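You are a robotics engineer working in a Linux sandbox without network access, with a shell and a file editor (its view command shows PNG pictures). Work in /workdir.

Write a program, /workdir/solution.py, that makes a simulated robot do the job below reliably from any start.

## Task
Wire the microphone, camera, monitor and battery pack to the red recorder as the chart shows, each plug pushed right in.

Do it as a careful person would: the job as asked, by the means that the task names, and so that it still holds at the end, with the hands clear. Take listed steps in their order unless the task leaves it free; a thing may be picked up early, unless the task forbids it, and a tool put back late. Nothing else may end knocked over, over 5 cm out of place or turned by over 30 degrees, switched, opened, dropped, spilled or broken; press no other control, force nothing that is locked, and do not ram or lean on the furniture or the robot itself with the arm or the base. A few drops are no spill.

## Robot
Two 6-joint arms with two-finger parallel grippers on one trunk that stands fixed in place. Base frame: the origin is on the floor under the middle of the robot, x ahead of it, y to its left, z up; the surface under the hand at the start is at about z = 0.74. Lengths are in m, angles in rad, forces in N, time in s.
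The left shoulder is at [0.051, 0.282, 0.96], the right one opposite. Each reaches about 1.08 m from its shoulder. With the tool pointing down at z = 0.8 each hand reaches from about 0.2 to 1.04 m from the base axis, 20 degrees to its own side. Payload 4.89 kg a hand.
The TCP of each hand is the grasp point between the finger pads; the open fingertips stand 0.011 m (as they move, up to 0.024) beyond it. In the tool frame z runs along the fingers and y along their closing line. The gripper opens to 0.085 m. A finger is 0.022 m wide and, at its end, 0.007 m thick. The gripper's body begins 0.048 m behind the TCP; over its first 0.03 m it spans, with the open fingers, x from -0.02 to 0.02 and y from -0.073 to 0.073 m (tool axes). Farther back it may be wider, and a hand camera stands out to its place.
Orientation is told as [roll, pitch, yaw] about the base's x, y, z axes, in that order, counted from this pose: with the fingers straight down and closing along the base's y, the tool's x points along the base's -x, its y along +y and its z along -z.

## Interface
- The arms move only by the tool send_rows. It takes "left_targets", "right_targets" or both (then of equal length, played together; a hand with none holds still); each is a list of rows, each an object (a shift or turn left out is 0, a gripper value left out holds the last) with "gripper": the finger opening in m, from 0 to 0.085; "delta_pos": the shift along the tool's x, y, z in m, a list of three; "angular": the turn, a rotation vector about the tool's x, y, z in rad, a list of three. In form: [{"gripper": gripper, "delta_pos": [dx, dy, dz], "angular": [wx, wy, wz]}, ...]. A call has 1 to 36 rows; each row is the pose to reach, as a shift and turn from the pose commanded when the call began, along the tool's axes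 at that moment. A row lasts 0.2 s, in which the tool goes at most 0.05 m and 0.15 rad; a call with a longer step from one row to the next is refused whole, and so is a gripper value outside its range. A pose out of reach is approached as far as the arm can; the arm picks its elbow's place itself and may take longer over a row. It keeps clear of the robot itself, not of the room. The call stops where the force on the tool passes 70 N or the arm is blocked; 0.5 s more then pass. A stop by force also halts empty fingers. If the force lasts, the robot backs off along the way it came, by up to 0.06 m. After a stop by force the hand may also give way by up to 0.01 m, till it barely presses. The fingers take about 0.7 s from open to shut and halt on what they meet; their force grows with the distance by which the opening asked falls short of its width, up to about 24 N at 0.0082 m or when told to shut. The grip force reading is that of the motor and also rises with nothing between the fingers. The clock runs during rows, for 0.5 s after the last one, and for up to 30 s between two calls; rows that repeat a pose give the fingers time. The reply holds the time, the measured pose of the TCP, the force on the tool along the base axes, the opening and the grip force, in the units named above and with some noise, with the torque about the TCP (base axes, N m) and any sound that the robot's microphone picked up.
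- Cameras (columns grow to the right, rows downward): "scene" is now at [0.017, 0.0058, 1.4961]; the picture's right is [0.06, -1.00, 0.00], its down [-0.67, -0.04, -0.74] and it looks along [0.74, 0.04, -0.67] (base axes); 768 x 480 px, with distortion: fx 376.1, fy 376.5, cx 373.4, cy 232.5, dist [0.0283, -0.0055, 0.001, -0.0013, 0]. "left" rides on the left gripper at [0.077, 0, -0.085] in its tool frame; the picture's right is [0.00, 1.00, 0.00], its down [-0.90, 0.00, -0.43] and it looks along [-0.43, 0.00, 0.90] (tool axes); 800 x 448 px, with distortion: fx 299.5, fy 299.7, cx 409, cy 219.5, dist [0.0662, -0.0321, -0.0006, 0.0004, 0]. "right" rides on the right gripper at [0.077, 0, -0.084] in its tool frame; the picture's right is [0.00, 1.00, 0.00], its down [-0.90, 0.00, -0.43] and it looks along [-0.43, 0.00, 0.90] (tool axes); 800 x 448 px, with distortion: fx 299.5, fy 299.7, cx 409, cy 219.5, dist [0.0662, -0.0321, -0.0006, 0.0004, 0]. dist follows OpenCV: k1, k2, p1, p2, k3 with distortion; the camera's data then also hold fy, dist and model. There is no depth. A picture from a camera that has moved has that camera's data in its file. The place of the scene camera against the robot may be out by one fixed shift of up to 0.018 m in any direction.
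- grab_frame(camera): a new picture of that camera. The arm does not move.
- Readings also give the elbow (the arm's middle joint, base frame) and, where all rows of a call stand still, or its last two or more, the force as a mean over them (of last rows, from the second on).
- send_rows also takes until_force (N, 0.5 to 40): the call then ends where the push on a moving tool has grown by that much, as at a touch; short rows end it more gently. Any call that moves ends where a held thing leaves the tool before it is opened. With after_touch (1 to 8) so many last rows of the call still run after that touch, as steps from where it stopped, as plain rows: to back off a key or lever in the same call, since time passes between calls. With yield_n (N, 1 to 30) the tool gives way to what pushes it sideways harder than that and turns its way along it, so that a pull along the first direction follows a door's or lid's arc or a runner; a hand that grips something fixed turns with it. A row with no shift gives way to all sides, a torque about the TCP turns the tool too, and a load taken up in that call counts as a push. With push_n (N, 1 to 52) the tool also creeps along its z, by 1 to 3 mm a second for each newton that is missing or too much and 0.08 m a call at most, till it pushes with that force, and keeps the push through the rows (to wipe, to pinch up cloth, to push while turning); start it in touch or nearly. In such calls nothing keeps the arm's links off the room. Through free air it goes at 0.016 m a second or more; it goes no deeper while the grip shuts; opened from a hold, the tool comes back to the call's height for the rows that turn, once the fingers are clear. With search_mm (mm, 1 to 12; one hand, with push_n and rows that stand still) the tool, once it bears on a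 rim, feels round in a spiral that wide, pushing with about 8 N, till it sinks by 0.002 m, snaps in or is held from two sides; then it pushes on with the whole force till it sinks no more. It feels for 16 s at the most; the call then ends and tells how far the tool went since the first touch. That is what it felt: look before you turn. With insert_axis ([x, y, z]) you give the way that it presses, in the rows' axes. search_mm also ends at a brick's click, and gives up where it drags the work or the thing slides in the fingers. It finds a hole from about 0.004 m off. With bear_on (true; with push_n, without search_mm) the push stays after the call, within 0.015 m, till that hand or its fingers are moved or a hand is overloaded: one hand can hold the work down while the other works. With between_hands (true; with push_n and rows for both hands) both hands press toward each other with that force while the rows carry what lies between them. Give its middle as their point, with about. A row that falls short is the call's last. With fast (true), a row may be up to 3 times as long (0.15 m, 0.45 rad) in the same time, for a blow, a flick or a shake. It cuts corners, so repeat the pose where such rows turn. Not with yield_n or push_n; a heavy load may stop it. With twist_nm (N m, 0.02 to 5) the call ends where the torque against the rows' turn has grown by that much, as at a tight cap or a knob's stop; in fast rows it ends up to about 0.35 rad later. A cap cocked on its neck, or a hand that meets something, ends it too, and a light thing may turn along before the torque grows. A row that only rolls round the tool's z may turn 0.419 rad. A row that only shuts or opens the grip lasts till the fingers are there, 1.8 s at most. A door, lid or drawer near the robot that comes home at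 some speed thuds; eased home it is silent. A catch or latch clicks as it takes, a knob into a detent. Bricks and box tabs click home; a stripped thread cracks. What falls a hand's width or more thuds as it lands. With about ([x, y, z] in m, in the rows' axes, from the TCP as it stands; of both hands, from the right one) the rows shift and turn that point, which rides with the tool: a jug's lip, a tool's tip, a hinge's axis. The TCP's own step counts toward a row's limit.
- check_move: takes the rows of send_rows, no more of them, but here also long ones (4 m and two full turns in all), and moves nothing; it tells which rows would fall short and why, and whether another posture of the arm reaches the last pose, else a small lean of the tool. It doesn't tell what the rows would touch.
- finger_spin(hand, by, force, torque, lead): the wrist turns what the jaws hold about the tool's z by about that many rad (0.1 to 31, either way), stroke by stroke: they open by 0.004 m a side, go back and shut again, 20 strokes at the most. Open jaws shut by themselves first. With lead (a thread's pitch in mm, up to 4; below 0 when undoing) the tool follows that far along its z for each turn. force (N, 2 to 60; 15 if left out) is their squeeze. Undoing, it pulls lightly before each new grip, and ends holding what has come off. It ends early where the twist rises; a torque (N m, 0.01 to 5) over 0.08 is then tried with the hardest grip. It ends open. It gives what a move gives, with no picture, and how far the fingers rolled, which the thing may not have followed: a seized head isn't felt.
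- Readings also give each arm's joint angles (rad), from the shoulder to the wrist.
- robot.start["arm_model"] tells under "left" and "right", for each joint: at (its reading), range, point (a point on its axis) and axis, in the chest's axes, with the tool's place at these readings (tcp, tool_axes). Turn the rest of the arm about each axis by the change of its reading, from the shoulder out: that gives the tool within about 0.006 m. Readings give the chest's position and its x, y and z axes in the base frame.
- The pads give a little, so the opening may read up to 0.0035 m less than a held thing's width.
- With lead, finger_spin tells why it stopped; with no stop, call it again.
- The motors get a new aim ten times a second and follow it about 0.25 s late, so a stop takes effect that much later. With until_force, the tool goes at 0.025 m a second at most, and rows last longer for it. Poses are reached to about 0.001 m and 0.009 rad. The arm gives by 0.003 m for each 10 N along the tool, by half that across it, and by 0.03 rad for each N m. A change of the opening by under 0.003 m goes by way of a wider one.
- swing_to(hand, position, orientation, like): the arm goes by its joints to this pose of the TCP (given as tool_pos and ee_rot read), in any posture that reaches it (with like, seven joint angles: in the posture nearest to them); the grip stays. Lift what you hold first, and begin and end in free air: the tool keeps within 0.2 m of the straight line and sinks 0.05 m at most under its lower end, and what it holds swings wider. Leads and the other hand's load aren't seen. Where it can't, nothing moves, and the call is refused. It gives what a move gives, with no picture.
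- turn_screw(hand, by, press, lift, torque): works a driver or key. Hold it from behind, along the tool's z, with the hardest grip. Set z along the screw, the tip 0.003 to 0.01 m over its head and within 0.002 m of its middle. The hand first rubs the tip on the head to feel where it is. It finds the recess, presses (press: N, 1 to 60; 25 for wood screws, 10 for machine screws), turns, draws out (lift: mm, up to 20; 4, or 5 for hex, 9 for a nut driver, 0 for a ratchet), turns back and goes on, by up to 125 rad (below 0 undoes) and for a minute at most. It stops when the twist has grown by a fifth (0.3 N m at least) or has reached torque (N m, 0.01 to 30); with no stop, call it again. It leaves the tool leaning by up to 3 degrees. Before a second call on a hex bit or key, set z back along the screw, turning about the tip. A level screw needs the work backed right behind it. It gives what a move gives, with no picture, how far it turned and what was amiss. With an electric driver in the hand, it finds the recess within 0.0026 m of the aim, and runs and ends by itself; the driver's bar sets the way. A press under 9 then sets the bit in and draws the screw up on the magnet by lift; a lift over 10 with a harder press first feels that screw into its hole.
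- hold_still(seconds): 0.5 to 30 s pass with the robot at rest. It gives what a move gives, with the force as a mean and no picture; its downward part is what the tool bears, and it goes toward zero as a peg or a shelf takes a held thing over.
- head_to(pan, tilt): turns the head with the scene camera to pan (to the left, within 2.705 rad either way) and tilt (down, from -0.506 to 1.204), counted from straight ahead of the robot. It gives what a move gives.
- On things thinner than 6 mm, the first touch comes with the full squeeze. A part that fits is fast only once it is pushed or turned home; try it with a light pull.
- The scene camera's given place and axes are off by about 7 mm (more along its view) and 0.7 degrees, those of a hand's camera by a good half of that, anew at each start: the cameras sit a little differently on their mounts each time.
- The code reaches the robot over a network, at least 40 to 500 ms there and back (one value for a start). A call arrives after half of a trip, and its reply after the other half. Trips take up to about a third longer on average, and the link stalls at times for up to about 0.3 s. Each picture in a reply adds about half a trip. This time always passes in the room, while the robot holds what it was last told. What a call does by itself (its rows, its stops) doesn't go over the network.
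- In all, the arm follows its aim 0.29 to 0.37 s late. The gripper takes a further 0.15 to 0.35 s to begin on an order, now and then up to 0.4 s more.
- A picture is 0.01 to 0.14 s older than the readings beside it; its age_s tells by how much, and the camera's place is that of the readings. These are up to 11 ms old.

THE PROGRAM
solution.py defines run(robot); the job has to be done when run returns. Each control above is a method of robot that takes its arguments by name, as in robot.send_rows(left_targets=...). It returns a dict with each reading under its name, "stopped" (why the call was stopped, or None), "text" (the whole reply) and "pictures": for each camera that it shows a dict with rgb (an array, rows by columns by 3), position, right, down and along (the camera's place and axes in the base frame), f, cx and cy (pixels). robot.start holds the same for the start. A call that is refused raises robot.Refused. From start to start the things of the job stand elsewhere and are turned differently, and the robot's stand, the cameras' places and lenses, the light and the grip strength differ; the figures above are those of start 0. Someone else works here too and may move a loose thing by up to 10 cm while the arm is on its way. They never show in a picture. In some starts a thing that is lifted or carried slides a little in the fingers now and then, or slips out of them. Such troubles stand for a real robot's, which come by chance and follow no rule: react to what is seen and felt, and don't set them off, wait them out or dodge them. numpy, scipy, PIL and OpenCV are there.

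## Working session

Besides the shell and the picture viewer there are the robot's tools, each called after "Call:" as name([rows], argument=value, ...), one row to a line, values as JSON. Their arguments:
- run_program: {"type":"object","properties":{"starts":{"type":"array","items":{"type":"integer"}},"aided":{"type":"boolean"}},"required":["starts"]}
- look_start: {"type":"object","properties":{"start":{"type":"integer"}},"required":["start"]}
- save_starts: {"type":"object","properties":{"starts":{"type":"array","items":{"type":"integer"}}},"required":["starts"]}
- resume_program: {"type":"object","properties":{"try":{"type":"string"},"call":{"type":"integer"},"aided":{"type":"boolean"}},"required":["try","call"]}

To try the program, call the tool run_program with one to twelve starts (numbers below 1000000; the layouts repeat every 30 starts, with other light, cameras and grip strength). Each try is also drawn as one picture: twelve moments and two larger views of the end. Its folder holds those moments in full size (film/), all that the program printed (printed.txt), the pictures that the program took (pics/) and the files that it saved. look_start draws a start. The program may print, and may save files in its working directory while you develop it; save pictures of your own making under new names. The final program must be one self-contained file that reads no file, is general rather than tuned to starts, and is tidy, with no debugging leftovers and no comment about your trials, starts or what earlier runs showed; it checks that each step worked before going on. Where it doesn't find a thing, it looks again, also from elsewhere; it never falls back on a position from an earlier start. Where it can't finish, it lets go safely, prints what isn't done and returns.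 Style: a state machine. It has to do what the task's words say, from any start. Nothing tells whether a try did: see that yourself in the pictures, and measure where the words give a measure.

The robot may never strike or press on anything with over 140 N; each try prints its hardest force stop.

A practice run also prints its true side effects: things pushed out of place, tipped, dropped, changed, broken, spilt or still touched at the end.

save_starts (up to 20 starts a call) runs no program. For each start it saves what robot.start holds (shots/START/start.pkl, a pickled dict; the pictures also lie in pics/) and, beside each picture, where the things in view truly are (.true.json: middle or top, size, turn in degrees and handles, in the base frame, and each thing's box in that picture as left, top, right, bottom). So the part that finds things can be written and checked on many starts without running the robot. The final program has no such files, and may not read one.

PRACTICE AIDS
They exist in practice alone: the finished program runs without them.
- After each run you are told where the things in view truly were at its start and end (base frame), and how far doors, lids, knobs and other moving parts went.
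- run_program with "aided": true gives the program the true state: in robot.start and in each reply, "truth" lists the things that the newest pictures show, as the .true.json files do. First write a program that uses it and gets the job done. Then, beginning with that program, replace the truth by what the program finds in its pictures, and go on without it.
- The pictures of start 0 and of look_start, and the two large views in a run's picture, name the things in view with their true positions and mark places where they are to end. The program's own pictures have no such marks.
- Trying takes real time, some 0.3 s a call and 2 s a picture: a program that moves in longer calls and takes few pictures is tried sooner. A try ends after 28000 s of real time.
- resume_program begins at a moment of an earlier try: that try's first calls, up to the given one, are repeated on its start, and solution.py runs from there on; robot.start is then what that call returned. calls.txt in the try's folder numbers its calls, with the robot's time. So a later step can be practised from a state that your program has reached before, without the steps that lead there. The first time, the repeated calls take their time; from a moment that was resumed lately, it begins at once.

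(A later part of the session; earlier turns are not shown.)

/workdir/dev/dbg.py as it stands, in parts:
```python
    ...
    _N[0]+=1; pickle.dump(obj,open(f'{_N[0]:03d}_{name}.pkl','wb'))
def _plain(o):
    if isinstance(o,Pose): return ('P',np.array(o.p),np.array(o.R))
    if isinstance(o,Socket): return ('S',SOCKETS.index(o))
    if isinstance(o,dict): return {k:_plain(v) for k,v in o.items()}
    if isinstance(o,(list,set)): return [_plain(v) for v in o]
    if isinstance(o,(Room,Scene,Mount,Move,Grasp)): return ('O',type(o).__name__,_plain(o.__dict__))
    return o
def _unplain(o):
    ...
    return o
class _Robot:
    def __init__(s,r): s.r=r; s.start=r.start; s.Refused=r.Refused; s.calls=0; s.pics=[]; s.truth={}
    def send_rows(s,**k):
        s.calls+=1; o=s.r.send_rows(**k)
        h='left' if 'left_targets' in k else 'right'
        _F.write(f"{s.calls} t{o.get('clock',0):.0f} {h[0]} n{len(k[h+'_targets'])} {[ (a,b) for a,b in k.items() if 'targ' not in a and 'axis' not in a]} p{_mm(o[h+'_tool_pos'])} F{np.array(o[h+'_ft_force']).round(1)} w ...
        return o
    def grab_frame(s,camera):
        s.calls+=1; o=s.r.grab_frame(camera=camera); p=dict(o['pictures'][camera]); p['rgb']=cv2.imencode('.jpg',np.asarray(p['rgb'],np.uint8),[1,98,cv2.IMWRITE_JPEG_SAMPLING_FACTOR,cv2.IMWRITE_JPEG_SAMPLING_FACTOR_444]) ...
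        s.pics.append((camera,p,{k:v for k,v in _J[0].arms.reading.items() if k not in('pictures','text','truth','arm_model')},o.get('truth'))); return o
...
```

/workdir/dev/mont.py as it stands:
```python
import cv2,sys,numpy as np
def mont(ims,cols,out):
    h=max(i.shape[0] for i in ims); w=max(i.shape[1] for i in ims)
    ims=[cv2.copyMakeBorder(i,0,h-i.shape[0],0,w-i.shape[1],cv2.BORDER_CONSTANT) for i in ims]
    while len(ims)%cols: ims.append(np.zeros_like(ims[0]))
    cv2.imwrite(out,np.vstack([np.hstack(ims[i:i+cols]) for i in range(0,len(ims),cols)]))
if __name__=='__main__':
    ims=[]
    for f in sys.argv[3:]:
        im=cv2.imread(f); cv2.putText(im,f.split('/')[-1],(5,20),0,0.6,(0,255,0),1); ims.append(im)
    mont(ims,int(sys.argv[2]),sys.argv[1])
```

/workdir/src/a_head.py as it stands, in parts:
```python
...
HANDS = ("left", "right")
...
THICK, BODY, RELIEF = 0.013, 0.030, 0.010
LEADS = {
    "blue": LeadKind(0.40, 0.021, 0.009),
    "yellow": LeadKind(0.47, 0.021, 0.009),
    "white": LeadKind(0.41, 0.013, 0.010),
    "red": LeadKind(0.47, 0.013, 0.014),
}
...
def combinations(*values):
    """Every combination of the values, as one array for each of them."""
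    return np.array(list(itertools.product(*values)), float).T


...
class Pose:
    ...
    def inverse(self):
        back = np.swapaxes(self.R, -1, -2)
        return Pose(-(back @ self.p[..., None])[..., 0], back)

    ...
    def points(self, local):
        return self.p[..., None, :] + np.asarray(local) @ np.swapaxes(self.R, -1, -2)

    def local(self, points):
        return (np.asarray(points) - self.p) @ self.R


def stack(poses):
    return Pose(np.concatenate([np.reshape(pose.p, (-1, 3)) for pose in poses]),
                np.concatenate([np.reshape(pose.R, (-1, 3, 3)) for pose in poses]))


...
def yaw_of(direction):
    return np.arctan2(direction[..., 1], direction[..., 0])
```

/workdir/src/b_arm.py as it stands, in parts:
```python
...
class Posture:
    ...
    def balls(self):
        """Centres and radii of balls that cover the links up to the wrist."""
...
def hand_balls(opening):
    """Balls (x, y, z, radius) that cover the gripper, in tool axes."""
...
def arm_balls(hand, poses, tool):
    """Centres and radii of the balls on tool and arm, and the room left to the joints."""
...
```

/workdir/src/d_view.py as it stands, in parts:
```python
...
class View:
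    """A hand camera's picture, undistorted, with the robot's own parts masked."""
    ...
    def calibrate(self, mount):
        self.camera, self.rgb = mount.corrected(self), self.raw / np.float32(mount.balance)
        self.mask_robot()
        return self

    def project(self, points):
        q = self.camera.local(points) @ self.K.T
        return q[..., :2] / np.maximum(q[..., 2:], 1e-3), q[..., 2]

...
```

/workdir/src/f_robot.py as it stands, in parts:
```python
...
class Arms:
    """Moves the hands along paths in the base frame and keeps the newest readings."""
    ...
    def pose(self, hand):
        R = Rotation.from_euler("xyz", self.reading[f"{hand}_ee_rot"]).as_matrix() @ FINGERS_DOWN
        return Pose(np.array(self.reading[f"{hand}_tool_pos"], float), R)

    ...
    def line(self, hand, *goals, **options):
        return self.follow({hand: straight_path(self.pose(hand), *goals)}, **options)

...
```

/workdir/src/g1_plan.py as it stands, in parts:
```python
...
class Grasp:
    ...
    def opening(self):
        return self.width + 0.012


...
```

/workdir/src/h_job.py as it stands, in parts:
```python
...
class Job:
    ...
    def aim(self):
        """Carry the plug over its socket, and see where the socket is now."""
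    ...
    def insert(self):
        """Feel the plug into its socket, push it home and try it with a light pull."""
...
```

```bash
cd /workdir; cat > dev/ins.py <<'E'
import sys,re,glob
for d in sys.argv[1:]:
    print('##',d); plan='';inh='';last=None
    for l in open(d+'/log.txt'):
        if l.startswith('   plan'): plan=' '.join(l.split()[1:3])+' '+' '.join(l.split('cost')[0].split()[-2:])+' '+re.search(r'pitch \S+ roll \S+',l).group(0)+' w'+l.split()[-1]
        if 'inhand' in l: inh=l.strip()[11:]
        m=re.search(r' p\[(.*?)\] F',l)
        if m:
            p=[float(x) for x in m.group(1).split()]; w=re.search(r' w(0\.\d+)',l).group(1)
            if 'search_mm' in l:
                print(l.split()[0],plan,inh,'| d',[round(a-b,1) for a,b in zip(p,last)],lw,w,'SNAP' if 'snap' in l else '----',l.split('hand): ')[-1][:14],l[l.rfind('[['):].strip())
            elif re.search(r'w0\.\d+ \w',l): print('    heard',l.strip()[:150])
            last=p;lw=w
E
python3 dev/ins.py runs/020_start* | cut -c1-230
```

```text
## runs/020_start0
40 left blue camera OUT pitch 45 roll 0 w0.021 [ 0.8  0.3 -0.1] mouth moved [-0.1  1.5  0. ] | d [1.2, 1.0, -14.0] 0.0209 0.0209 SNAP it sank and be [[0.001, 0.0014, -0.007]]
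66 left blue recorder CAMERA pitch 45 roll -7 w0.021 [1.  0.2 0.4] mouth moved [0.6 1.1 0. ] | d [1.4, 2.4, -10.3] 0.0211 0.0211 ---- it sank and be [[0.0011, 0.0027, -0.0053]]
117 right yellow monitor IN pitch 45 roll 7 w0.021 [ 0.7  0.3 -3.1] mouth moved [-0.7  1.3  0. ] | d [0.6, 1.7, -16.0] 0.0210 0.0210 SNAP it sank and be [[0.0002, 0.0012, -0.0066]]
144 left white recorder POWER pitch 45 roll 0 w0.013 [ 0.  -0.  -4.9] mouth moved [-0.4  0.9  0. ] | d [-1.1, -0.1, -19.3] 0.0133 0.0133 SNAP it sank and be [[-0.0011, 0.0001, -0.0064]]
172 right white battery OUT pitch 45 roll 0 w0.013 [-0.6 -0.  -3.3] mouth moved [-0.2 -0.3  0. ] | d [0.2, 1.1, -18.4] 0.0131 0.0131 SNAP it sank and be [[-0.0004, 0.0004, -0.009]]
    heard 194 t460 r n26 [] p[ 811.   -50.9 1005.8] F[ 1.8  1.1 -0.2] w0.0000 thud stopped in row 9 (right hand): the held thing left the tool; the commanded po
219 right yellow recorder SCREEN pitch 45 roll 7 w0.013 [-0.4 -0.3  0.1] mouth moved [-0.4 -0.7  0. ] | d [-0.7, 1.3, -13.6] 0.0135 0.0126 SNAP it sank and be [[-0.0011, 0.0006, -0.0068]]
269 left red microphone OUT pitch 55 roll -7 w0.013 [-0.4  0.5 -0.3] mouth moved [-1.   0.8  0. ] | d [1.0, 0.1, -19.5] 0.0131 0.0128 SNAP it sank and be [[0.0012, 0.0004, -0.0147]]
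299 left red recorder MIC pitch 65 roll 0 w0.013 [-0.7 -0.2  0.3] mouth moved [0.5 0.6 0. ] | d [-1.0, 0.1, -19.7] 0.0129 0.0129 SNAP it sank and be [[-0.001, 0.0002, -0.0069]]
## runs/020_start1
42 right blue recorder CAMERA pitch 45 roll 0 w0.021 [ 0.  -0.1  2.3] mouth moved [-0.1  0.2  0. ] | d [-0.5, -2.7, -12.6] 0.0212 0.0207 SNAP it sank and be [[-0.0008, -0.002, -0.0084]]
91 left blue camera OUT pitch 45 roll -7 w0.013 [ 0.2 -0.1 -1.1] mouth moved [0.8 0.3 0. ] | d [-2.4, -1.4, -14.1] 0.0133 0.0128 SNAP it sank and be [[-0.0022, -0.0013, -0.0088]]
118 left yellow recorder SCREEN pitch 35 roll 7 w0.021 [ 0.4  0.2 -0.3] mouth moved [-0.1 -0.8  0. ] | d [-0.2, 0.1, -13.4] 0.0211 0.0211 SNAP it sank and be [[-0.0002, 0.0008, -0.005]]
    heard 140 t332 l n1 [] p[853.8 167.1 765. ] F[-0.9 -1.3  4.4] w0.0128 pop
146 left white recorder POWER pitch 35 roll 0 w0.013 [-2.1 -0.1 -0.1] mouth moved [0.4 0.1 0. ] | d [-1.8, 0.1, -14.2] 0.0128 0.0128 SNAP it sank and be [[-0.0019, 0.0013, -0.0088]]
192 right yellow monitor IN pitch 55 roll 0 w0.021 [-0.1  0.6  0.6] mouth moved [-1. -1.  0.] | d [1.6, 2.6, -12.2] 0.0210 0.0210 SNAP it sank and be [[0.0009, 0.0024, -0.0083]]
222 right white battery OUT pitch 35 roll 0 w0.013 [-1.  -0.1  1.6] mouth moved [ 0.2 -1.   0. ] | d [-1.2, -0.5, -13.4] 0.0127 0.0127 SNAP it sank and be [[-0.0013, -0.0006, -0.0072]]
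248 right red recorder MIC pitch 45 roll 7 w0.013 [-0.2  0.4  1.9] mouth moved [-0.1 -0.5  0. ] | d [-1.4, -0.1, -16.8] 0.0130 0.0130 ---- it sank and be [[-0.0016, -0.0001, -0.0117]]
275 left red microphone OUT pitch 55 roll 7 w0.013 [ 1.2 -0.1  0.7] mouth moved [0.8 0.1 0. ] | d [-1.5, -1.4, -18.8] 0.0133 0.0133 SNAP it sank and be [[-0.0012, -0.0016, -0.0143]]
## runs/020_start20
39 right blue recorder CAMERA pitch 55 roll 0 w0.021 [-1.  -0.   0.1] mouth moved [0.6 0.6 0. ] | d [0.7, -1.9, -14.3] 0.0209 0.0209 SNAP it sank and be [[0.0001, -0.0012, -0.0069]]
65 left blue camera OUT pitch 65 roll 7 w0.021 [0.7 0.4 1.6] mouth moved [0.6 0.2 0. ] | d [0.8, 0.8, -12.5] 0.0216 0.0213 SNAP it sank and be [[0.0013, 0.0014, -0.0076]]
91 left yellow recorder SCREEN pitch 35 roll 7 w0.021 [ 0.7  0.1 -0.1] mouth moved [ 0.4 -0.1  0. ] | d [0.5, 0.9, -14.4] 0.0207 0.0207 SNAP it sank and be [[0.0, 0.0013, -0.0067]]
120 left white recorder POWER pitch 45 roll 0 w0.013 [-0.5 -0.4 -1.7] mouth moved [ 0.3 -0.1  0. ] | d [-1.9, -0.5, -16.8] 0.0132 0.0132 SNAP it sank and be [[-0.0015, -0.0001, -0.0068]]
146 right white battery OUT pitch 45 roll 0 w0.013 [-1.9  0.1 -1.4] mouth moved [ 0.6 -0.2  0. ] | d [-2.2, -0.2, -15.9] 0.0130 0.0130 SNAP it sank and be [[-0.0013, -0.0004, -0.0074]]
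172 right red recorder MIC pitch 65 roll 7 w0.013 [ 0.  -0.3 -0.7] mouth moved [ 0.3 -0.2  0. ] | d [-0.9, -0.1, -21.4] 0.0131 0.0131 SNAP it sank and be [[-0.0015, 0.0001, -0.0101]]
202 left red microphone OUT pitch 55 roll 0 w0.013 [-0.9  0.3  1.2] mouth moved [-0.7  0.7  0. ] | d [-0.3, 1.6, -14.1] 0.0134 0.0134 ---- it sank and be [[-0.0005, 0.001, -0.0032]]
318 right yellow monitor IN pitch 55 roll 14 w0.021 [1.3 1.1 1.8] mouth moved [-0.1 -0.1  0. ] | d [0.8, 3.1, -11.6] 0.0223 0.0212 ---- it sank and be [[0.0007, 0.0029, -0.0082]]
## runs/020_start22
79 left blue camera OUT pitch 55 roll 7 w0.021 [-0.3  1.2  0.9] mouth moved [-0.4  0.6  0. ] | d [0.5, 0.8, -14.3] 0.0222 0.0211 SNAP it sank and be [[0.0006, 0.0004, -0.0089]]
132 left yellow recorder SCREEN pitch 35 roll 0 w0.021 [0.3 0.3 1.4] mouth moved [-0.4  0.5  0. ] | d [0.8, 2.1, -13.7] 0.0209 0.0209 SNAP it sank and be [[0.0005, 0.0013, -0.007]]
476 right blue recorder CAMERA pitch 35 roll -7 w0.021 [ 0.1 -0.7 -1.6] mouth moved [0.7 0.6 0. ] | d [-0.2, -0.3, -15.6] 0.0214 0.0213 SNAP it sank and be [[0.0002, -0.0003, -0.0076]]
639 left white recorder POWER pitch 55 roll -7 w0.013 [-1.1  0.2 -0.6] mouth moved [-1.3 -0.1  0. ] | d [-2.3, 0.8, -15.5] 0.0133 0.0133 SNAP it sank and be [[-0.0016, -0.0001, -0.0076]]
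669 right white battery OUT pitch 45 roll 7 w0.013 [-0.4  0.3 -2.6] mouth moved [-0.  -0.1  0. ] | d [-1.4, -0.4, -17.2] 0.0132 0.0132 SNAP it sank and be [[-0.001, -0.0009, -0.0076]]
699 right yellow monitor IN pitch 45 roll 0 w0.021 [-4.2 -0.2  1. ] mouth moved [-0.5 -0.3  0. ] | d [0.3, 4.9, -15.3] 0.0222 0.0212 ---- it sank and be [[0.0001, 0.0046, -0.0085]]
801 left red microphone OUT pitch 55 roll -7 w0.013 [ 0.5 -0.2  0.6] mouth moved [-1.3 -0.   0. ] | d [0.7, 3.0, -15.1] 0.0136 0.0127 ---- it sank and be [[0.0009, 0.0027, -0.0108]]
854 right red recorder MIC pitch 55 roll 7 w0.013 [ 0.6 -0.  -2.1] mouth moved [ 1.1 -0.4  0. ] | d [-0.7, 1.4, -20.6] 0.0131 0.0131 SNAP it sank and be [[-0.0009, 0.0007, -0.0133]]
## runs/020_start3
43 right blue recorder CAMERA pitch 45 roll 7 w0.021 [-0.4  0.1  1.1] mouth moved [0.2 1.  0. ] | d [1.2, -6.1, -11.7] 0.0215 0.0215 ---- it sank and be [[0.0009, -0.0059, -0.0064]]
108 right yellow recorder SCREEN pitch 35 roll 7 w0.021 [ 1.3  0.3 -0.8] mouth moved [ 0.1 -0.2  0. ] | d [0.2, 0.5, -15.7] 0.0213 0.0208 SNAP it sank and be [[0.0, 0.0011, -0.0069]]
136 right yellow monitor IN pitch 55 roll 0 w0.021 [-0.7  0.2 -0.3] mouth moved [0.8 2.2 0. ] | d [-1.2, -0.4, -15.2] 0.0212 0.0212 SNAP it sank and be [[-0.0014, 0.0002, -0.0099]]
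165 right white recorder POWER pitch 45 roll 0 w0.013 [-2.8 -0.4 -1. ] mouth moved [-0.1  0.1  0. ] | d [-2.5, -0.3, -15.6] 0.0128 0.0128 SNAP it sank and be [[-0.0017, -0.0002, -0.0078]]
193 right white battery OUT pitch 45 roll 0 w0.013 [-1.2 -0.6  9.3] mouth moved [ 0.1 -0.3  0. ] | d [0.0, -2.9, -7.0] 0.0127 0.0134 SNAP it sank and be [[0.0005, -0.0029, -0.0071]]
199 right white battery OUT pitch 45 roll 0 w0.013 [-1.2 -0.6  9.3] mouth moved [ 0.1 -0.3  0. ] | d [-5.7, 1.8, -7.6] 0.0129 0.0134 ---- 199 t491 r n5  [[-0.006, 0.0015, -0.0026]]
205 right white battery OUT pitch 45 roll 0 w0.013 [-1.2 -0.6  9.3] mouth moved [ 0.1 -0.3  0. ] | d [-4.6, 0.5, -3.7] 0.0128 0.0128 ---- 205 t513 r n5  [[-0.005, 0.0004, -0.0026]]
    heard 207 t520 r n16 [] p[ 859.1 -362.1  783.8] F[ 0.6 -0.3  0.1] w0.0135 pop
238 left blue camera OUT pitch 65 roll 14 w0.021 [-0.1  2.   3.1] mouth moved [-0.5 -2.2  0. ] | d [2.4, 0.9, -6.2] 0.0225 0.0207 ---- 238 t600 l n5  [[0.0023, 0.0009, -0.0062]]
244 left blue camera OUT pitch 65 roll 14 w0.021 [-0.1  2.   3.1] mouth moved [-0.5 -2.2  0. ] | d [-0.5, 4.9, -19.7] 0.0207 0.0207 ---- it sank and be [[-0.0014, 0.0047, -0.0122]]
251 left blue camera OUT pitch 65 roll 14 w0.021 [-0.1  2.   3.1] mouth moved [-0.5 -2.2  0. ] | d [-1.1, 0.0, -17.7] 0.0207 0.0207 ---- 251 t639 l n5  [[-0.0007, -0.0007, -0.0018]]
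282 left blue camera OUT pitch 65 roll 7 w0.021 [-1.4 -0.2  1.2] mouth moved [-0.7 -2.1  0. ] | d [2.8, 8.9, -14.3] 0.0212 0.0212 SNAP it sank and be [[0.0028, 0.0086, -0.0099]]
309 right white battery OUT pitch 45 roll 0 w0.013 [-0.1  0.1  5.8] mouth moved [ 0.1 -0.5  0. ] | d [-1.0, -1.5, -8.6] 0.0130 0.0130 SNAP it sank and be [[-0.0009, -0.0014, -0.0074]]
315 right white battery OUT pitch 45 roll 0 w0.013 [-0.1  0.1  5.8] mouth moved [ 0.1 -0.5  0. ] | d [-5.1, 2.3, -2.8] 0.0130 0.0133 ---- 315 t809 r n5  [[-0.0055, 0.0022, -0.0027]]
    heard 316 t810 r n2 [] p[ 662.9 -411.6  855.5] F[-0.6  0.5 -0.3] w0.0133 pop
321 right white battery OUT pitch 45 roll 0 w0.013 [-0.1  0.1  5.8] mouth moved [ 0.1 -0.5  0. ] | d [-0.6, -0.7, -0.9] 0.0133 0.0133 ---- 321 t832 r n5  [[-0.0007, -0.0007, 0.0]]
352 right red recorder MIC pitch 45 roll 7 w0.013 [ 0.1  0.4 -0.1] mouth moved [-0.2  0.3  0. ] | d [-2.5, 1.1, -18.9] 0.0128 0.0128 SNAP it sank and be [[-0.0013, 0.0005, -0.007]]
    heard 376 t968 r n17 [] p[ 651.8 -410.4  899.7] F[ 0.9  4.5 -1.2] w0.0132 pop
382 right white battery OUT pitch 55 roll 7 w0.013 [-1.8 -0.5 -0.9] mouth moved [ 0.3 -0.3  0. ] | d [-2.7, -1.4, -15.5] 0.0132 0.0130 SNAP it sank and be [[-0.0025, -0.0014, -0.0094]]
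## runs/020_start5
67 right blue recorder CAMERA pitch 55 roll 14 w0.021 [-1.5  0.4  0.8] mouth moved [0.6 1.8 0. ] | d [-1.7, -4.9, -9.1] 0.0214 0.0209 ---- 67 t151 r n5 [ [[-0.0016, -0.0047, -0.004]]
72 right blue recorder CAMERA pitch 55 roll 14 w0.021 [-1.5  0.4  0.8] mouth moved [0.6 1.8 0. ] | d [3.4, -4.7, -18.7] 0.0209 0.0209 ---- it sank and be [[0.0035, -0.0044, -0.0106]]
79 right blue recorder CAMERA pitch 55 roll 14 w0.021 [-1.5  0.4  0.8] mouth moved [0.6 1.8 0. ] | d [1.1, -5.0, -18.5] 0.0209 0.0209 ---- 79 t193 r n5 [ [[0.0011, -0.0048, -0.0034]]
110 left blue recorder CAMERA pitch 45 roll 0 w0.021 [ 1.2 -0.4  0.6] mouth moved [-0.1  0.1  0. ] | d [-0.3, 0.7, -12.4] 0.0210 0.0210 SNAP it sank and be [[-0.0011, 0.0, -0.0058]]
175 left blue camera OUT pitch 45 roll 0 w0.021 [-1.3  0.1  0.9] mouth moved [-0.1 -0.1  0. ] | d [0.8, 4.1, -13.2] 0.0212 0.0212 SNAP it sank and be [[0.0009, 0.0036, -0.0089]]
201 left yellow recorder SCREEN pitch 35 roll 7 w0.021 [-0.6  0.1  1.5] mouth moved [-0.3 -1.1  0. ] | d [-2.1, 4.9, -13.6] 0.0215 0.0208 SNAP it sank and be [[-0.0022, 0.0045, -0.0103]]
231 left white recorder POWER pitch 55 roll 7 w0.013 [-1.9 -0.3 -1.1] mouth moved [-0.6 -0.9  0. ] | d [-2.0, 1.0, -16.0] 0.0136 0.0136 SNAP it sank and be [[-0.0015, -0.0002, -0.0077]]
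259 right white battery OUT pitch 45 roll 0 w0.013 [-2.  -0.3  4.7] mouth moved [0.8 0.3 0. ] | d [-2.3, -1.3, -10.1] 0.0129 0.0129 SNAP it sank and be [[-0.0022, -0.0013, -0.0074]]
287 right red recorder MIC pitch 45 roll 7 w0.013 [-0.3 -0.1  1.1] mouth moved [ 0.7 -0.1  0. ] | d [-0.8, -0.2, -18.6] 0.0133 0.0133 SNAP it sank and be [[-0.0012, 0.0002, -0.007]]
317 left red microphone OUT pitch 55 roll -7 w0.013 [ 0.6 -0.   0.8] mouth moved [-0.5 -0.   0. ] | d [0.4, 0.4, -18.5] 0.0133 0.0133 SNAP it sank and be [[0.0006, 0.0005, -0.0146]]
367 right yellow monitor IN pitch 55 roll 0 w0.013 [0.1 1.  0.1] mouth moved [ 0.9 -0.4  0. ] | d [-2.0, 0.2, -13.8] 0.0128 0.0128 SNAP it sank and be [[-0.0016, 0.0002, -0.0071]]
```

```bash
cd /workdir; for s in 22; do echo "## $s"; grep -E "plan|TROUBLE|pop|thud|SNAP|snap" runs/020_start$s/log.txt | cut -c1-170 | sed 's/ stopped in row.*//' ; done
```

```text
## 22
   plan right blue blue plug in recorder CAMERA cost 8.3/9.2 pitch 55 roll -7 plug [ 857.5 -232.2  747.2] [ 0.   -1.    0.04] w 0.021
TROUBLE the fingers met something on their way to the plug
   plan left blue blue plug in camera OUT cost 2.8/16.1 pitch 55 roll 7 plug [855.1 211.5 746.7] [0.01 1.   0.01] w 0.021
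79 t256 l n5 [('push_n', 15), ('search_mm', 4)] p[735.7 183.5 847. ] F[-0.8 -0.7  1.7] w0.0211 snap
   plan left yellow yellow plug in recorder SCREEN cost 2.2/15.9 pitch 45 roll 0 plug [939.2 241.  747. ] [0.02 1.   0.03] w 0.021
TROUBLE the recorder was not found
   plan left yellow yellow plug in recorder SCREEN cost 3.1/19.4 pitch 35 roll 0 plug [938.5 240.1 746.8] [0.26 0.97 0.02] w 0.021
132 t418 l n5 [('push_n', 15), ('search_mm', 4)] p[737.9 -90.3 818.3] F[-0.2 -0.7  0.2] w0.0209 snap
   plan right yellow yellow plug in monitor IN cost 0.9/15.2 pitch 45 roll 0 plug [ 943.3 -279.8  746.7] [ 0.56 -0.83 -0.01] w 0.021
TROUBLE the yellow plug is not in the fingers
TROUBLE the yellow plug is not in the fingers
   plan right blue ('shift', array([25. , 30. , -0.9])) cost 3.8/27.0 pitch 120 roll 0 plug [ 850.9 -151.2  747.4] [ 0.13 -0.99  0.06] w 0.021
   plan right blue ('shift', array([ 0. ,  0. , -0.8])) cost 1.0/20.2 pitch 75 roll 0 plug [ 876.  -131.3  747.3] [ 0.13 -0.99  0.05] w 0.021
   plan right blue ('shift', array([ 0. ,  0. , -0.8])) cost 1.0/20.1 pitch 75 roll 0 plug [ 875.6 -132.6  747.3] [ 0.14 -0.99  0.04] w 0.021
   plan right blue ('shift', array([ 0. ,  0. , -0.8])) cost 1.5/20.7 pitch 75 roll 0 plug [ 876.6 -133.9  747.3] [ 0.14 -0.99  0.04] w 0.021
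   plan right blue ('shift', array([ 0. ,  0. , -0.6])) cost 2.6/25.2 pitch 75 roll 0 plug [ 877.2 -137.4  747.1] [ 0.14 -0.99  0.03] w 0.021
   plan right blue ('shift', array([ 0. ,  0. , -0.9])) cost 1.0/24.4 pitch 75 roll 0 plug [ 877.1 -137.3  747.4] [ 0.13 -0.99  0.06] w 0.021
   plan right blue ('shift', array([ 0. ,  0. , -0.5])) cost 0.8/24.6 pitch 75 roll 0 plug [ 877.7 -138.3  747. ] [ 0.14 -0.99  0.03] w 0.021
   plan right blue ('shift', array([ 0. , 30. , -0.5])) cost 0.8/24.7 pitch 75 roll 0 plug [ 877.6 -138.7  747. ] [ 0.16 -0.99  0.03] w 0.021
   plan right blue ('shift', array([ 0. ,  0. , -0.7])) cost 1.5/20.6 pitch 75 roll 0 plug [ 876.8 -108.6  747.2] [ 0.13 -0.99  0.04] w 0.021
   plan right blue ('shift', array([50.,  0.,  0.])) cost 0.9/21.0 pitch 75 roll 0 plug [ 877.2 -109.9  746.5] [ 0.12 -0.99  0.  ] w 0.021
   plan right blue blue plug in recorder CAMERA cost 4.5/7.3 pitch 35 roll -7 plug [ 928.1 -111.5  746.6] [ 0.6 -0.8 -0. ] w 0.021
476 t1512 r n5 [('push_n', 15), ('search_mm', 4)] p[740.8 -39.8 815.8] F[-0.3  0.6  0.5] w0.0213 snap
   plan left white white plug in recorder POWER cost 1.7/12.8 pitch 65 roll 0 plug [897.6 195.2 747.6] [ 0.02  1.   -0.  ] w 0.013
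TROUBLE the recorder was not found
   plan right yellow ('shift', array([ 0. ,  0. , -4.2])) cost 0.5/26.6 pitch 75 roll 0 plug [ 952.1 -272.2  750.7] [ 0.82 -0.57  0.01] w 0.013
   plan right yellow ('shift', array([ 0. ,  0. , -4.1])) cost 0.5/26.6 pitch 75 roll 0 plug [ 953.8 -273.8  750.6] [ 0.81 -0.58  0.  ] w 0.013
   plan right yellow ('shift', array([ 0. ,  0. , -4.3])) cost 0.5/26.7 pitch 75 roll 0 plug [ 954.5 -276.8  750.8] [ 0.8  -0.61  0.01] w 0.013
   plan left white white plug in recorder POWER cost 1.8/15.9 pitch 55 roll -7 plug [897.8 196.  748.5] [-0.01  1.    0.  ] w 0.013
639 t2036 l n5 [('push_n', 15), ('search_mm', 4)] p[715.9 -62.5 812.4] F[-0.6  1.1  0.6] w0.0133 snap
   plan right white white plug in battery OUT cost 4.7/13.1 pitch 45 roll 7 plug [ 865.4 -248.8  747.4] [-0.18 -0.98 -0.  ] w 0.013
669 t2116 r n5 [('push_n', 15), ('search_mm', 4)] p[ 729.7 -264.5  828.1] F[-0.1  0.8  1.8] w0.0132 snap
   plan right yellow yellow plug in monitor IN cost 4.7/10.1 pitch 45 roll 0 plug [ 791.6 -286.9  813.2] [-0.67 -0.69 -0.28] w 0.021
   plan right red red plug in recorder MIC cost 4.7/6.5 pitch 65 roll 7 plug [ 962.9 -199.7  746.9] [-0. -1.  0.] w 0.013
TROUBLE the recorder was not found
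   plan right red red plug in recorder MIC cost 3.4/9.5 pitch 45 roll 7 plug [ 965.5 -200.6  747.3] [ 0.18 -0.98 -0.05] w 0.013
TROUBLE the recorder was not found
   plan right red red plug in recorder MIC cost 3.7/13.6 pitch 65 roll 7 plug [ 967.4 -199.7  748.6] [ 0.16 -0.98 -0.14] w 0.013
TROUBLE the recorder was not found
   plan left red red plug in microphone OUT cost 3.1/12.1 pitch 55 roll -7 plug [964.8 307.2 746.5] [0.16 0.99 0.  ] w 0.013
   plan left red red plug in recorder MIC cost 2.5/4.8 pitch 45 roll 0 plug [937.4 -83.4 748.9] [ 0.32 -0.93 -0.16] w 0.013
TROUBLE the recorder was not found
   plan right red red plug in recorder MIC cost 3.9/10.1 pitch 55 roll 7 plug [941.3 -84.6 749.4] [ 0.12 -0.97 -0.2 ] w 0.013
854 t2619 r n5 [('push_n', 15), ('search_mm', 4)] p[724.   29.3 810.6] F[0.9 1.5 1.1] w0.0131 snap
```

```bash
cd /workdir; cat dev/lib.py; cat dev/data.py | head -60; ls runs/020_start3/*aim* runs/020_start22/*aim* runs/020_start20/*aim* | xargs -n1 basename | tr '\n' ' '
```

```text
import glob
for _f in sorted(glob.glob('/workdir/src/[a-y]*_*.py')): exec(compile(open(_f).read(),_f,'exec'))
import pickle,time
np.set_printoptions(precision=3,suppress=True,linewidth=160)
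# after lib.py: survey views of a layout
import glob,sys; sys.path.insert(0,'/workdir/dev')
from mont import mont
TRUTH=pickle.load(open('/workdir/data/truth.pkl','rb')); exec(open('/workdir/dev/xbase.py').read())
class _R: pass
def mkview(f,hand):
    r,l=pickle.load(open(f,'rb')); ro=_R(); ro.start=l; A=Arms(ro); balls=[]
    for h in HANDS:
        c,rad,_=arm_balls(h,stack([A.pose(h)]),hand_balls(A.opening(h)) if h!=hand else np.zeros((0,4))); balls.append(np.column_stack([c[0],rad]))
    return View(hand,r['pictures'][hand],A.pose(hand),A.opening(hand),np.concatenate(balls))
def rawviews(s):
    d=glob.glob(f'/workdir/runs/01[123]_start{s+30}')[0]
    return [mkview(f'{d}/{h[0].upper()}{i}.pkl',h) for h in HANDS for i in range(6)]
def survey(s):
    V=rawviews(s); M,X=pickle.load(open(f'/workdir/data/m{s}.pkl','rb'))
    return [v.calibrate(Mount(*M[v.hand])) for v in V],X
def bgr(v,g=0.75): return np.ascontiguousarray((255*(v.raw/255.)**g).astype(np.uint8)[...,::-1])
def room_of(s):
    c,D=pickle.load(open(f'/workdir/data/room{s}.pkl','rb')); return Room(Pose(*c),{n:Pose(*P) for n,P in D.items()})
005_aim.pkl 009_aim.pkl 013_aim.pkl 017_aim.pkl 021_aim.pkl 025_aim.pkl 029_aim.pkl 045_aim.pkl 008_aim.pkl 012_aim.pkl 016_aim.pkl 053_aim.pkl 057_aim.pkl 070_aim.pkl 074_aim.pkl 078_aim.pkl 082_aim.pkl 086_aim.pkl 090_aim.pkl 094_aim.pkl 098_aim.pkl 102_aim.pkl 005_aim.pkl 015_aim.pkl 019_aim.pkl 023_aim.pkl 027_aim.pkl 031_aim.pkl 035_aim.pkl 039_aim.pkl 043_aim.pkl 047_aim.pkl 
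```

```bash
cd /workdir; cat > dev/rp.py <<'E'
# after lib.py: replay of saved states
import glob,sys,re; sys.path.insert(0,'/workdir/dev')
from mont import mont
_src=open('/workdir/dev/dbg.py').read(); exec(_src[_src.index('def _plain'):_src.index('class _Robot')])
class _R: pass
def load(f):
    d=pickle.load(open(f,'rb')); b,a=_unplain(d['before']),_unplain(d['after']); V=[]
    for cam,p,rd,tr in d['pics']:
        p=dict(p); p['rgb']=cv2.imdecode(p['rgb'],1); ro=_R(); ro.start=rd; A=Arms(ro); balls=[]
        for h in HANDS:
            c,rad,_=arm_balls(h,stack([A.pose(h)]),hand_balls(A.opening(h)) if h!=cam else np.zeros((0,4))); balls.append(np.column_stack([c[0],rad]))
        v=View(cam,p,A.pose(cam),A.opening(cam),np.concatenate(balls)); v.truth=tr or []; v.reading=rd
        V.append(v.calibrate(a['mounts'][cam]) if a['mounts'] else v)
    return b,a,V
def bgr(v,g=0.75): return np.ascontiguousarray((255*(v.raw/255.)**g).astype(np.uint8)[...,::-1])
def wire(img,v,plug,kind,col=(0,255,0),k=1,o=(0,0)):
    c=np.array(list(itertools.product((-1,1),repeat=3)))*[THICK/2,kind.width/2,BODY/2]
    q=(v.project(plug.points(c))[0]+0.5-o)*k-0.5
    for i,j in itertools.combinations(range(8),2):
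        if bin(i^j).count('1')==1: cv2.line(img,tuple(np.int32(q[i]*16)),tuple(np.int32(q[j]*16)),col,1,cv2.LINE_AA,4)
    t=(v.project(plug.points([(0,0,BODY/2),(0,0,BODY/2+kind.tip)]))[0]+0.5-o)*k-0.5
    cv2.line(img,tuple(np.int32(t[0]*16)),tuple(np.int32(t[1]*16)),col,1,cv2.LINE_AA,4)
def txt(img,s): cv2.putText(img,s,(3,13),0,0.42,(0,0,0),3); cv2.putText(img,s,(3,13),0,0.42,(255,255,255),1); return img
E
cat dev/mont.py; cat > dev/h1.py <<'E'
exec(open('dev/lib.py').read()); exec(open('dev/rp.py').read())
ims=[]
for f in sorted(glob.glob('runs/020_start3/*aim.pkl'))+sorted(glob.glob('runs/020_start20/*aim.pkl'))[-2:]+sorted(glob.glob('runs/020_start22/*aim.pkl'))[6:9]:
    b,a,V=load(f); v=V[0]; m=a['move']; o=np.array([330,215]); k=2
    im=cv2.resize(bgr(v)[o[1]:o[1]+170,o[0]:o[0]+160],None,fx=k,fy=k,interpolation=cv2.INTER_CUBIC)
    wire(im,v,v.tool@m.grasp.held,LEADS[m.colour],k=k,o=o)
    ims.append(txt(im,f[9:-8]+f' {m.colour} p{np.degrees(np.arccos(m.grasp.held.R[2,2])):.0f} r{np.degrees(m.grasp.roll):.0f} w{v.opening:.4f}'))
cv2.imwrite('view/a.png',np.vstack([np.hstack(ims[i:i+5]) for i in range(0,15,5)]))
E
python3 dev/h1.py
```

```text
import cv2,sys,numpy as np
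def mont(ims,cols,out):
    h=max(i.shape[0] for i in ims); w=max(i.shape[1] for i in ims)
    ims=[cv2.copyMakeBorder(i,0,h-i.shape[0],0,w-i.shape[1],cv2.BORDER_CONSTANT) for i in ims]
    while len(ims)%cols: ims.append(np.zeros_like(ims[0]))
    cv2.imwrite(out,np.vstack([np.hstack(ims[i:i+cols]) for i in range(0,len(ims),cols)]))
if __name__=='__main__':
    ims=[]
    for f in sys.argv[3:]:
        im=cv2.imread(f); cv2.putText(im,f.split('/')[-1],(5,20),0,0.6,(0,255,0),1); ims.append(im)
    mont(ims,int(sys.argv[2]),sys.argv[1])
```

View /workdir/view/a.png

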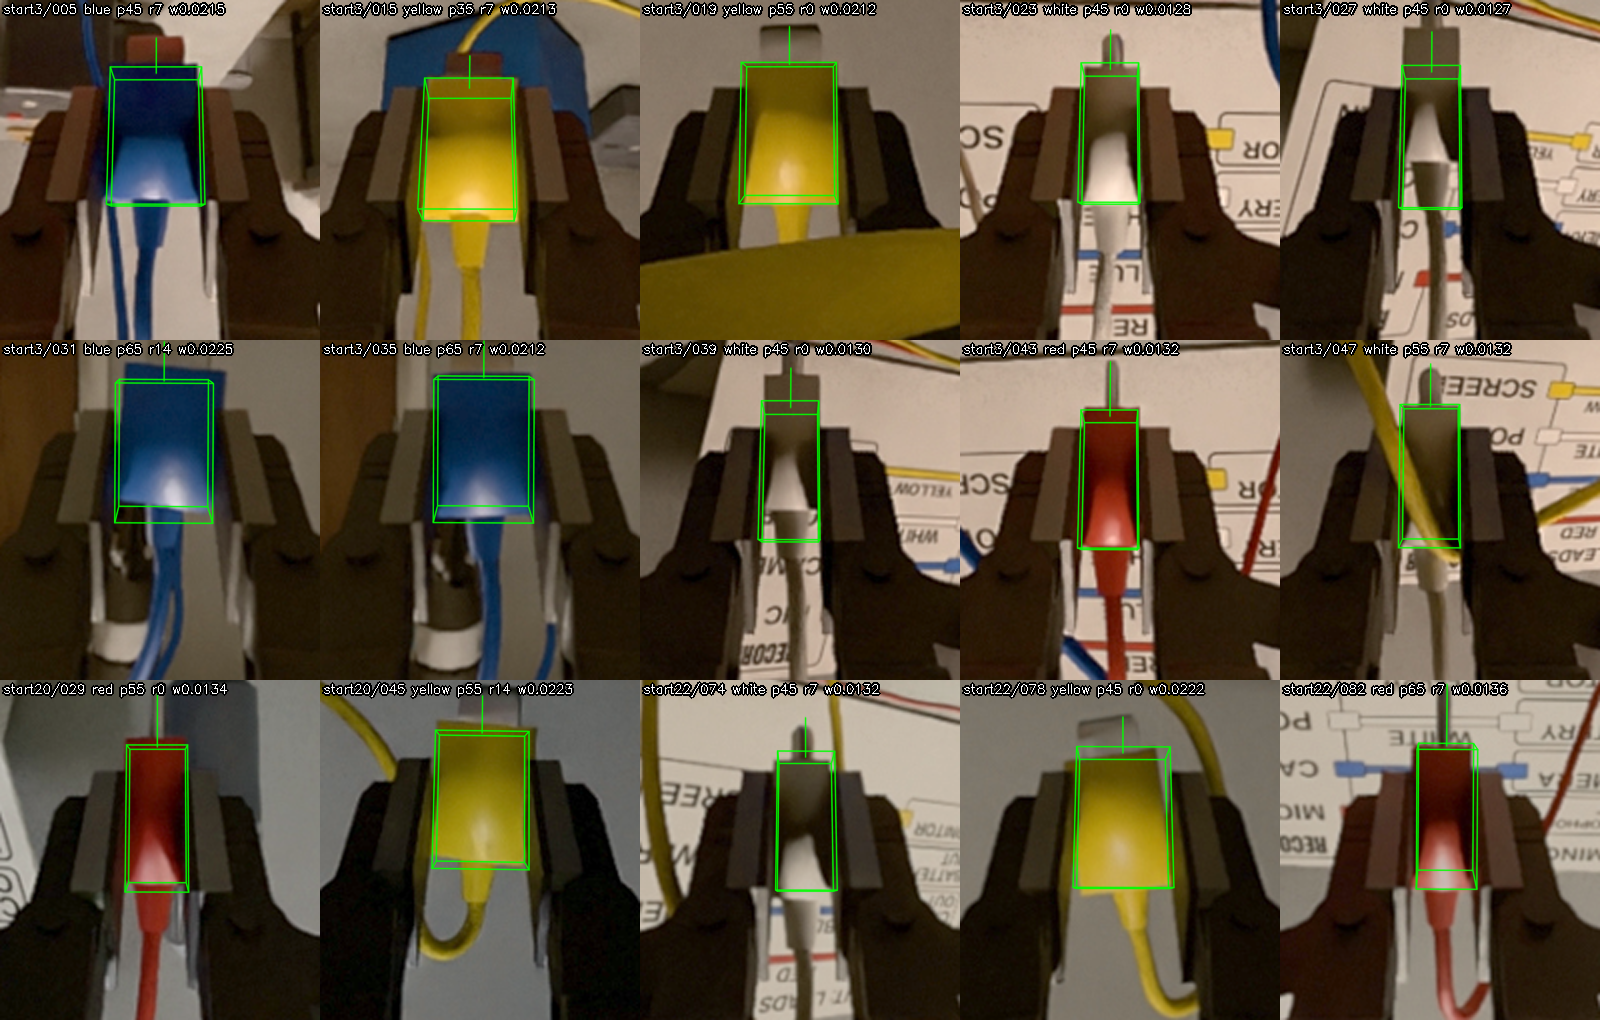

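```bash
cd /workdir; cat > dev/h2.py <<'E'
exec(open('dev/lib.py').read()); exec(open('dev/rp.py').read())
b,a,V=load('runs/020_start3/005_aim.pkl')
for t in V[0].truth:
    if 'blue' in t['name'] or 'rec' in t['name']: print(t)
E
python3 dev/h2.py | cut -c1-700; grep -n "def true_plug" -A12 dev/xbase.py
```

```text
{'name': 'blue lead', 'centre': [0.721, 0.025, 0.836], 'corners': [[0.816, 0.129, 0.747], [0.691, -0.085, 0.891], [0.692, -0.085, 0.896], [0.816, 0.129, 0.747]], 'top_z': 0.935}
{'name': 'blue plug', 'centre': [0.832, 0.145, 0.746], 'size': [0.021, 0.013, 0.049], 'yaw': -46.0, 'tilt': 90, 'foot_top_z': [0.74, 0.753]}
{'name': 'blue plug', 'centre': [0.69, -0.084, 0.868], 'size': [0.021, 0.013, 0.049], 'yaw': 8.0, 'tilt': 3, 'foot_top_z': [0.843, 0.893]}
{'name': 'recorder', 'centre': [0.717, -0.106, 0.767], 'size': [0.2, 0.104, 0.054], 'yaw': -85.0, 'tilt': 0, 'foot_top_z': [0.74, 0.794]}
6:def true_plug(t,name):
7-    x,y,z,yaw=t[name]; a=np.array([-np.sin(np.radians(yaw)),np.cos(np.radians(yaw)),0])*(1 if name[-1]=='L' else -1)
8-    kind=LEADS[name[:-1]]
9-    return Pose(np.array([x,y,max(z,0.7465)])-a*(kind.tip-RELIEF)/2,frame(a,UP))
10-def true_boxes(t):
11-    B=[]
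12-    for n in SOLIDS:
13-        if n in t: B+=device_boxes(n,on_table(t[n][0],t[n][1],np.radians(t[n][2])))
14-    c=t['chart']; chart=on_table(c[0],c[1],np.radians(c[2])); O=Pose(np.zeros(3),np.eye(3))
15-    room=[box(O,(c[0]+0.19,-1,0),(2,1,2)),box(O,(0,-2,0),(2,c[1]-0.57,2)),box(O,(c[0]-0.05,c[1]+0.46,0),(2,2,1.01)),box(O,(c[0]-0.36,c[1]+0.46,0),(2,2,0.78))]
16-    return B,chart_boxes(chart),room,box(O,(c[0]-0.37,-1,0),(2,2,TABLE)),chart
17-def xgrasps(plug,kind,pitches,yaws,rolls,flips=(0,1)):
18-    g=np.array(list(itertools.product(pitches,yaws,rolls,flips)),float); a=np.radians(g)
```

```bash
cd /workdir; cat > dev/h2.py <<'E'
exec(open('dev/lib.py').read()); exec(open('dev/rp.py').read())
for f in sorted(glob.glob('runs/020_start*/*aim.pkl')):
    d=pickle.load(open(f,'rb')); a=_unplain(d['after']); m=a['move']; cam,p,rd,tr=d['pics'][0]; ro=_R(); ro.start=rd; P=Arms(ro).pose(cam)@m.grasp.held
    T=[t for t in tr if t['name']==m.colour+' plug']
    if not T: print(f,'none'); continue
    t=min(T,key=lambda t:np.linalg.norm(t['centre']-P.p)); ye=(t['yaw']-np.degrees(yaw_of(P.R[:,1]))+90)%180-90
    k=LEADS[m.colour]; e=1000*(P.local(t['centre'])-[0,0,(k.tip-RELIEF)/2])
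    log=open(f[:f.rfind('/')]+'/log.txt').read(); i=log.find(f"== aim (call {d['before']['calls']})"); l=log[i:]; l=l[:l.find('== look')]; s=[x for x in l.split('\n') if 'search_mm' in x]
    rel=(m.plug.inverse()@m.grasp.tool).R; gy=np.degrees(np.arcsin(rel[2,1]))
    print(f[9:-8].ljust(12),m.colour.ljust(6),f'p{np.degrees(np.arccos(m.grasp.held.R[2,2])):.0f} r{np.degrees(m.grasp.roll):3.0f} y{gy:3.0f} w{rd[cam+"_gripper_width"]:.4f} tilt {t["tilt"]:2d} yawerr {ye:4.0f}',e.round(1),('SNAP' if 'snap' in s[0] else '----')+s[0][s[0].rfind('[['):] if s else '')
E
python3 dev/h2.py
```

```text
start0/005   blue   p45 r  0 y  0 w0.0209 tilt  1 yawerr    1 [ 0.8  0.3 -0.1] SNAP[[0.001, 0.0014, -0.007]]
start0/009   blue   p45 r -7 y-12 w0.0211 tilt  7 yawerr    2 [1.  0.2 0.4] ----[[0.0011, 0.0027, -0.0053]]
start0/013   yellow p35 r  0 y-12 w0.0213 tilt  2 yawerr   -1 [ 0.7 -0.6 -0.1] 
start0/017   yellow p45 r  7 y  0 w0.0210 tilt  1 yawerr    2 [ 0.7  0.3 -3.1] SNAP[[0.0002, 0.0012, -0.0066]]
start0/021   white  p45 r  0 y -0 w0.0133 tilt  1 yawerr    0 [ 0.  -0.  -4.9] SNAP[[-0.0011, 0.0001, -0.0064]]
start0/025   white  p45 r  0 y -0 w0.0131 tilt  3 yawerr    1 [-0.6 -0.  -3.3] SNAP[[-0.0004, 0.0004, -0.009]]
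start0/032   yellow p45 r  7 y 12 w0.0135 tilt  1 yawerr    0 [-0.4 -0.3  0.1] SNAP[[-0.0011, 0.0006, -0.0068]]
start0/039   red    p55 r -7 y -0 w0.0131 tilt  3 yawerr   -0 [-0.4  0.5 -0.3] SNAP[[0.0012, 0.0004, -0.0147]]
start0/043   red    p65 r  0 y -0 w0.0129 tilt  0 yawerr    1 [-0.7 -0.2  0.3] SNAP[[-0.001, 0.0002, -0.0069]]
start1/005   blue   p45 r  0 y  0 w0.0212 tilt  1 yawerr   -1 [ 0.  -0.1  2.3] SNAP[[-0.0008, -0.002, -0.0084]]
start1/012   blue   p45 r -7 y 12 w0.0133 tilt  1 yawerr   -1 [ 0.2 -0.1 -1.1] SNAP[[-0.0022, -0.0013, -0.0088]]
start1/016   yellow p35 r  7 y-12 w0.0211 tilt  1 yawerr    2 [ 0.4  0.2 -0.3] SNAP[[-0.0002, 0.0008, -0.005]]
start1/020   white  p35 r  0 y -0 w0.0128 tilt  1 yawerr   -1 [-2.1 -0.1 -0.1] SNAP[[-0.0019, 0.0013, -0.0088]]
start1/027   yellow p55 r  0 y 12 w0.0210 tilt  2 yawerr   -0 [-0.1  0.6  0.6] SNAP[[0.0009, 0.0024, -0.0083]]
start1/031   white  p35 r  0 y  0 w0.0127 tilt  2 yawerr    0 [-1.  -0.1  1.6] SNAP[[-0.0013, -0.0006, -0.0072]]
start1/035   red    p45 r  7 y  0 w0.0130 tilt  1 yawerr    2 [-0.2  0.4  1.9] ----[[-0.0016, -0.0001, -0.0117]]
start1/039   red    p55 r  7 y 12 w0.0133 tilt  1 yawerr   -0 [ 1.2 -0.1  0.7] SNAP[[-0.0012, -0.0016, -0.0143]]
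start20/005  blue   p55 r  0 y  0 w0.0209 tilt  2 yawerr   -0 [-1.  -0.   0.1] SNAP[[0.0001, -0.0012, -0.0069]]
start20/009  blue   p65 r  7 y 12 w0.0216 tilt  4 yawerr    6 [0.7 0.4 1.6] SNAP[[0.0013, 0.0014, -0.0076]]
start20/013  yellow p35 r  7 y-12 w0.0207 tilt  1 yawerr    0 [ 0.7  0.1 -0.1] SNAP[[0.0, 0.0013, -0.0067]]
start20/017  white  p45 r  0 y -0 w0.0132 tilt  0 yawerr   -1 [-0.5 -0.4 -1.7] SNAP[[-0.0015, -0.0001, -0.0068]]
start20/021  white  p45 r  0 y  0 w0.0130 tilt  1 yawerr   -0 [-1.9  0.1 -1.4] SNAP[[-0.0013, -0.0004, -0.0074]]
start20/025  red    p65 r  7 y -0 w0.0131 tilt  1 yawerr    1 [ 0.  -0.3 -0.7] SNAP[[-0.0015, 0.0001, -0.0101]]
start20/029  red    p55 r  0 y  0 w0.0134 tilt  2 yawerr    1 [-0.9  0.3  1.2] ----[[-0.0005, 0.001, -0.0032]]
start20/045  yellow p55 r 14 y 12 w0.0223 tilt  8 yawerr   12 [1.3 1.1 1.8] ----[[0.0007, 0.0029, -0.0082]]
start22/008  blue   p55 r  7 y  0 w0.0222 tilt  2 yawerr    7 [-0.3  1.2  0.9] SNAP[[0.0006, 0.0004, -0.0089]]
start22/012  yellow p45 r  0 y-12 w0.0215 tilt  1 yawerr   -0 [-0.1  0.4  1.2] 
start22/016  yellow p35 r  0 y -0 w0.0209 tilt  1 yawerr    1 [0.3 0.3 1.4] SNAP[[0.0005, 0.0013, -0.007]]
start22/053  blue   p35 r -7 y  0 w0.0214 tilt  1 yawerr   -6 [ 0.1 -0.7 -1.6] SNAP[[0.0002, -0.0003, -0.0076]]
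start22/057  white  p65 r  0 y  0 w0.0129 tilt  1 yawerr    0 [-1.5 -0.3  0.8] 
start22/070  white  p55 r -7 y  0 w0.0133 tilt  2 yawerr    0 [-1.1  0.2 -0.6] SNAP[[-0.0016, -0.0001, -0.0076]]
start22/074  white  p45 r  7 y -0 w0.0132 tilt  1 yawerr    2 [-0.4  0.3 -2.6] SNAP[[-0.001, -0.0009, -0.0076]]
start22/078  yellow p45 r  0 y  0 w0.0222 tilt 18 yawerr    8 [-4.2 -0.2  1. ] ----[[0.0001, 0.0046, -0.0085]]
start22/082  red    p65 r  7 y 12 w0.0136 tilt  1 yawerr    4 [ 0.4  0.1 -0.5] 
start22/086  red    p45 r  7 y 12 w0.0129 tilt  2 yawerr    0 [ 0.8 -0.  -2.2] 
start22/090  red    p65 r  7 y  0 w0.0130 tilt  2 yawerr    2 [-0.  -0.1 -1.4] 
start22/094  red    p55 r -7 y  0 w0.0136 tilt  1 yawerr   -4 [ 0.5 -0.2  0.6] ----[[0.0009, 0.0027, -0.0108]]
start22/098  red    p45 r  0 y -0 w0.0131 tilt  2 yawerr    1 [-0.1 -0.3 -1.5] 
start22/102  red    p55 r  7 y 12 w0.0131 tilt  2 yawerr    1 [ 0.6 -0.  -2.1] SNAP[[-0.0009, 0.0007, -0.0133]]
start3/005   blue   p45 r  7 y 12 w0.0215 tilt  3 yawerr    3 [-0.4  0.1  1.1] ----[[0.0009, -0.0059, -0.0064]]
start3/015   yellow p35 r  7 y  0 w0.0213 tilt  2 yawerr    1 [ 1.3  0.3 -0.8] SNAP[[0.0, 0.0011, -0.0069]]
start3/019   yellow p55 r  0 y  0 w0.0212 tilt  3 yawerr    1 [-0.7  0.2 -0.3] SNAP[[-0.0014, 0.0002, -0.0099]]
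start3/023   white  p45 r  0 y  0 w0.0128 tilt  3 yawerr    0 [-2.8 -0.4 -1. ] SNAP[[-0.0017, -0.0002, -0.0078]]
start3/027   white  p45 r  0 y -0 w0.0127 tilt  1 yawerr   -0 [-1.2 -0.6  9.3] SNAP[[0.0005, -0.0029, -0.0071]]
start3/031   blue   p65 r 14 y 12 w0.0225 tilt  5 yawerr   13 [-0.1  2.   3.1] ----[[0.0023, 0.0009, -0.0062]]
start3/035   blue   p65 r  7 y -0 w0.0212 tilt  8 yawerr   -0 [-1.4 -0.2  1.2] SNAP[[0.0028, 0.0086, -0.0099]]
start3/039   white  p45 r  0 y 12 w0.0130 tilt  1 yawerr    0 [-0.1  0.1  5.8] SNAP[[-0.0009, -0.0014, -0.0074]]
start3/043   red    p45 r  7 y -0 w0.0132 tilt  1 yawerr   -0 [ 0.1  0.4 -0.1] SNAP[[-0.0013, 0.0005, -0.007]]
start3/047   white  p55 r  7 y 12 w0.0132 tilt  1 yawerr   -1 [-1.8 -0.5 -0.9] SNAP[[-0.0025, -0.0014, -0.0094]]
start5/008   blue   p55 r 14 y -0 w0.0214 tilt  1 yawerr    8 [-1.5  0.4  0.8] ----[[-0.0016, -0.0047, -0.004]]
start5/012   blue   p45 r  0 y  0 w0.0210 tilt  2 yawerr    0 [ 1.2 -0.4  0.6] SNAP[[-0.0011, 0.0, -0.0058]]
start5/022   blue   p45 r  0 y -0 w0.0212 tilt  4 yawerr   -2 [-1.3  0.1  0.9] SNAP[[0.0009, 0.0036, -0.0089]]
start5/026   yellow p35 r  7 y-12 w0.0215 tilt  4 yawerr    4 [-0.6  0.1  1.5] SNAP[[-0.0022, 0.0045, -0.0103]]
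start5/030   white  p55 r  7 y -0 w0.0136 tilt  1 yawerr   -2 [-1.9 -0.3 -1.1] SNAP[[-0.0015, -0.0002, -0.0077]]
start5/034   white  p45 r  0 y  0 w0.0129 tilt  6 yawerr    0 [-2.  -0.3  4.7] SNAP[[-0.0022, -0.0013, -0.0074]]
start5/038   red    p45 r  7 y 12 w0.0133 tilt  2 yawerr    1 [-0.3 -0.1  1.1] SNAP[[-0.0012, 0.0002, -0.007]]
start5/042   red    p55 r -7 y-12 w0.0133 tilt  3 yawerr   -0 [ 0.6 -0.   0.8] SNAP[[0.0006, 0.0005, -0.0146]]
start5/049   yellow p55 r  0 y -0 w0.0128 tilt  0 yawerr   -0 [0.1 1.  0.1] SNAP[[-0.0016, 0.0002, -0.0071]]
```

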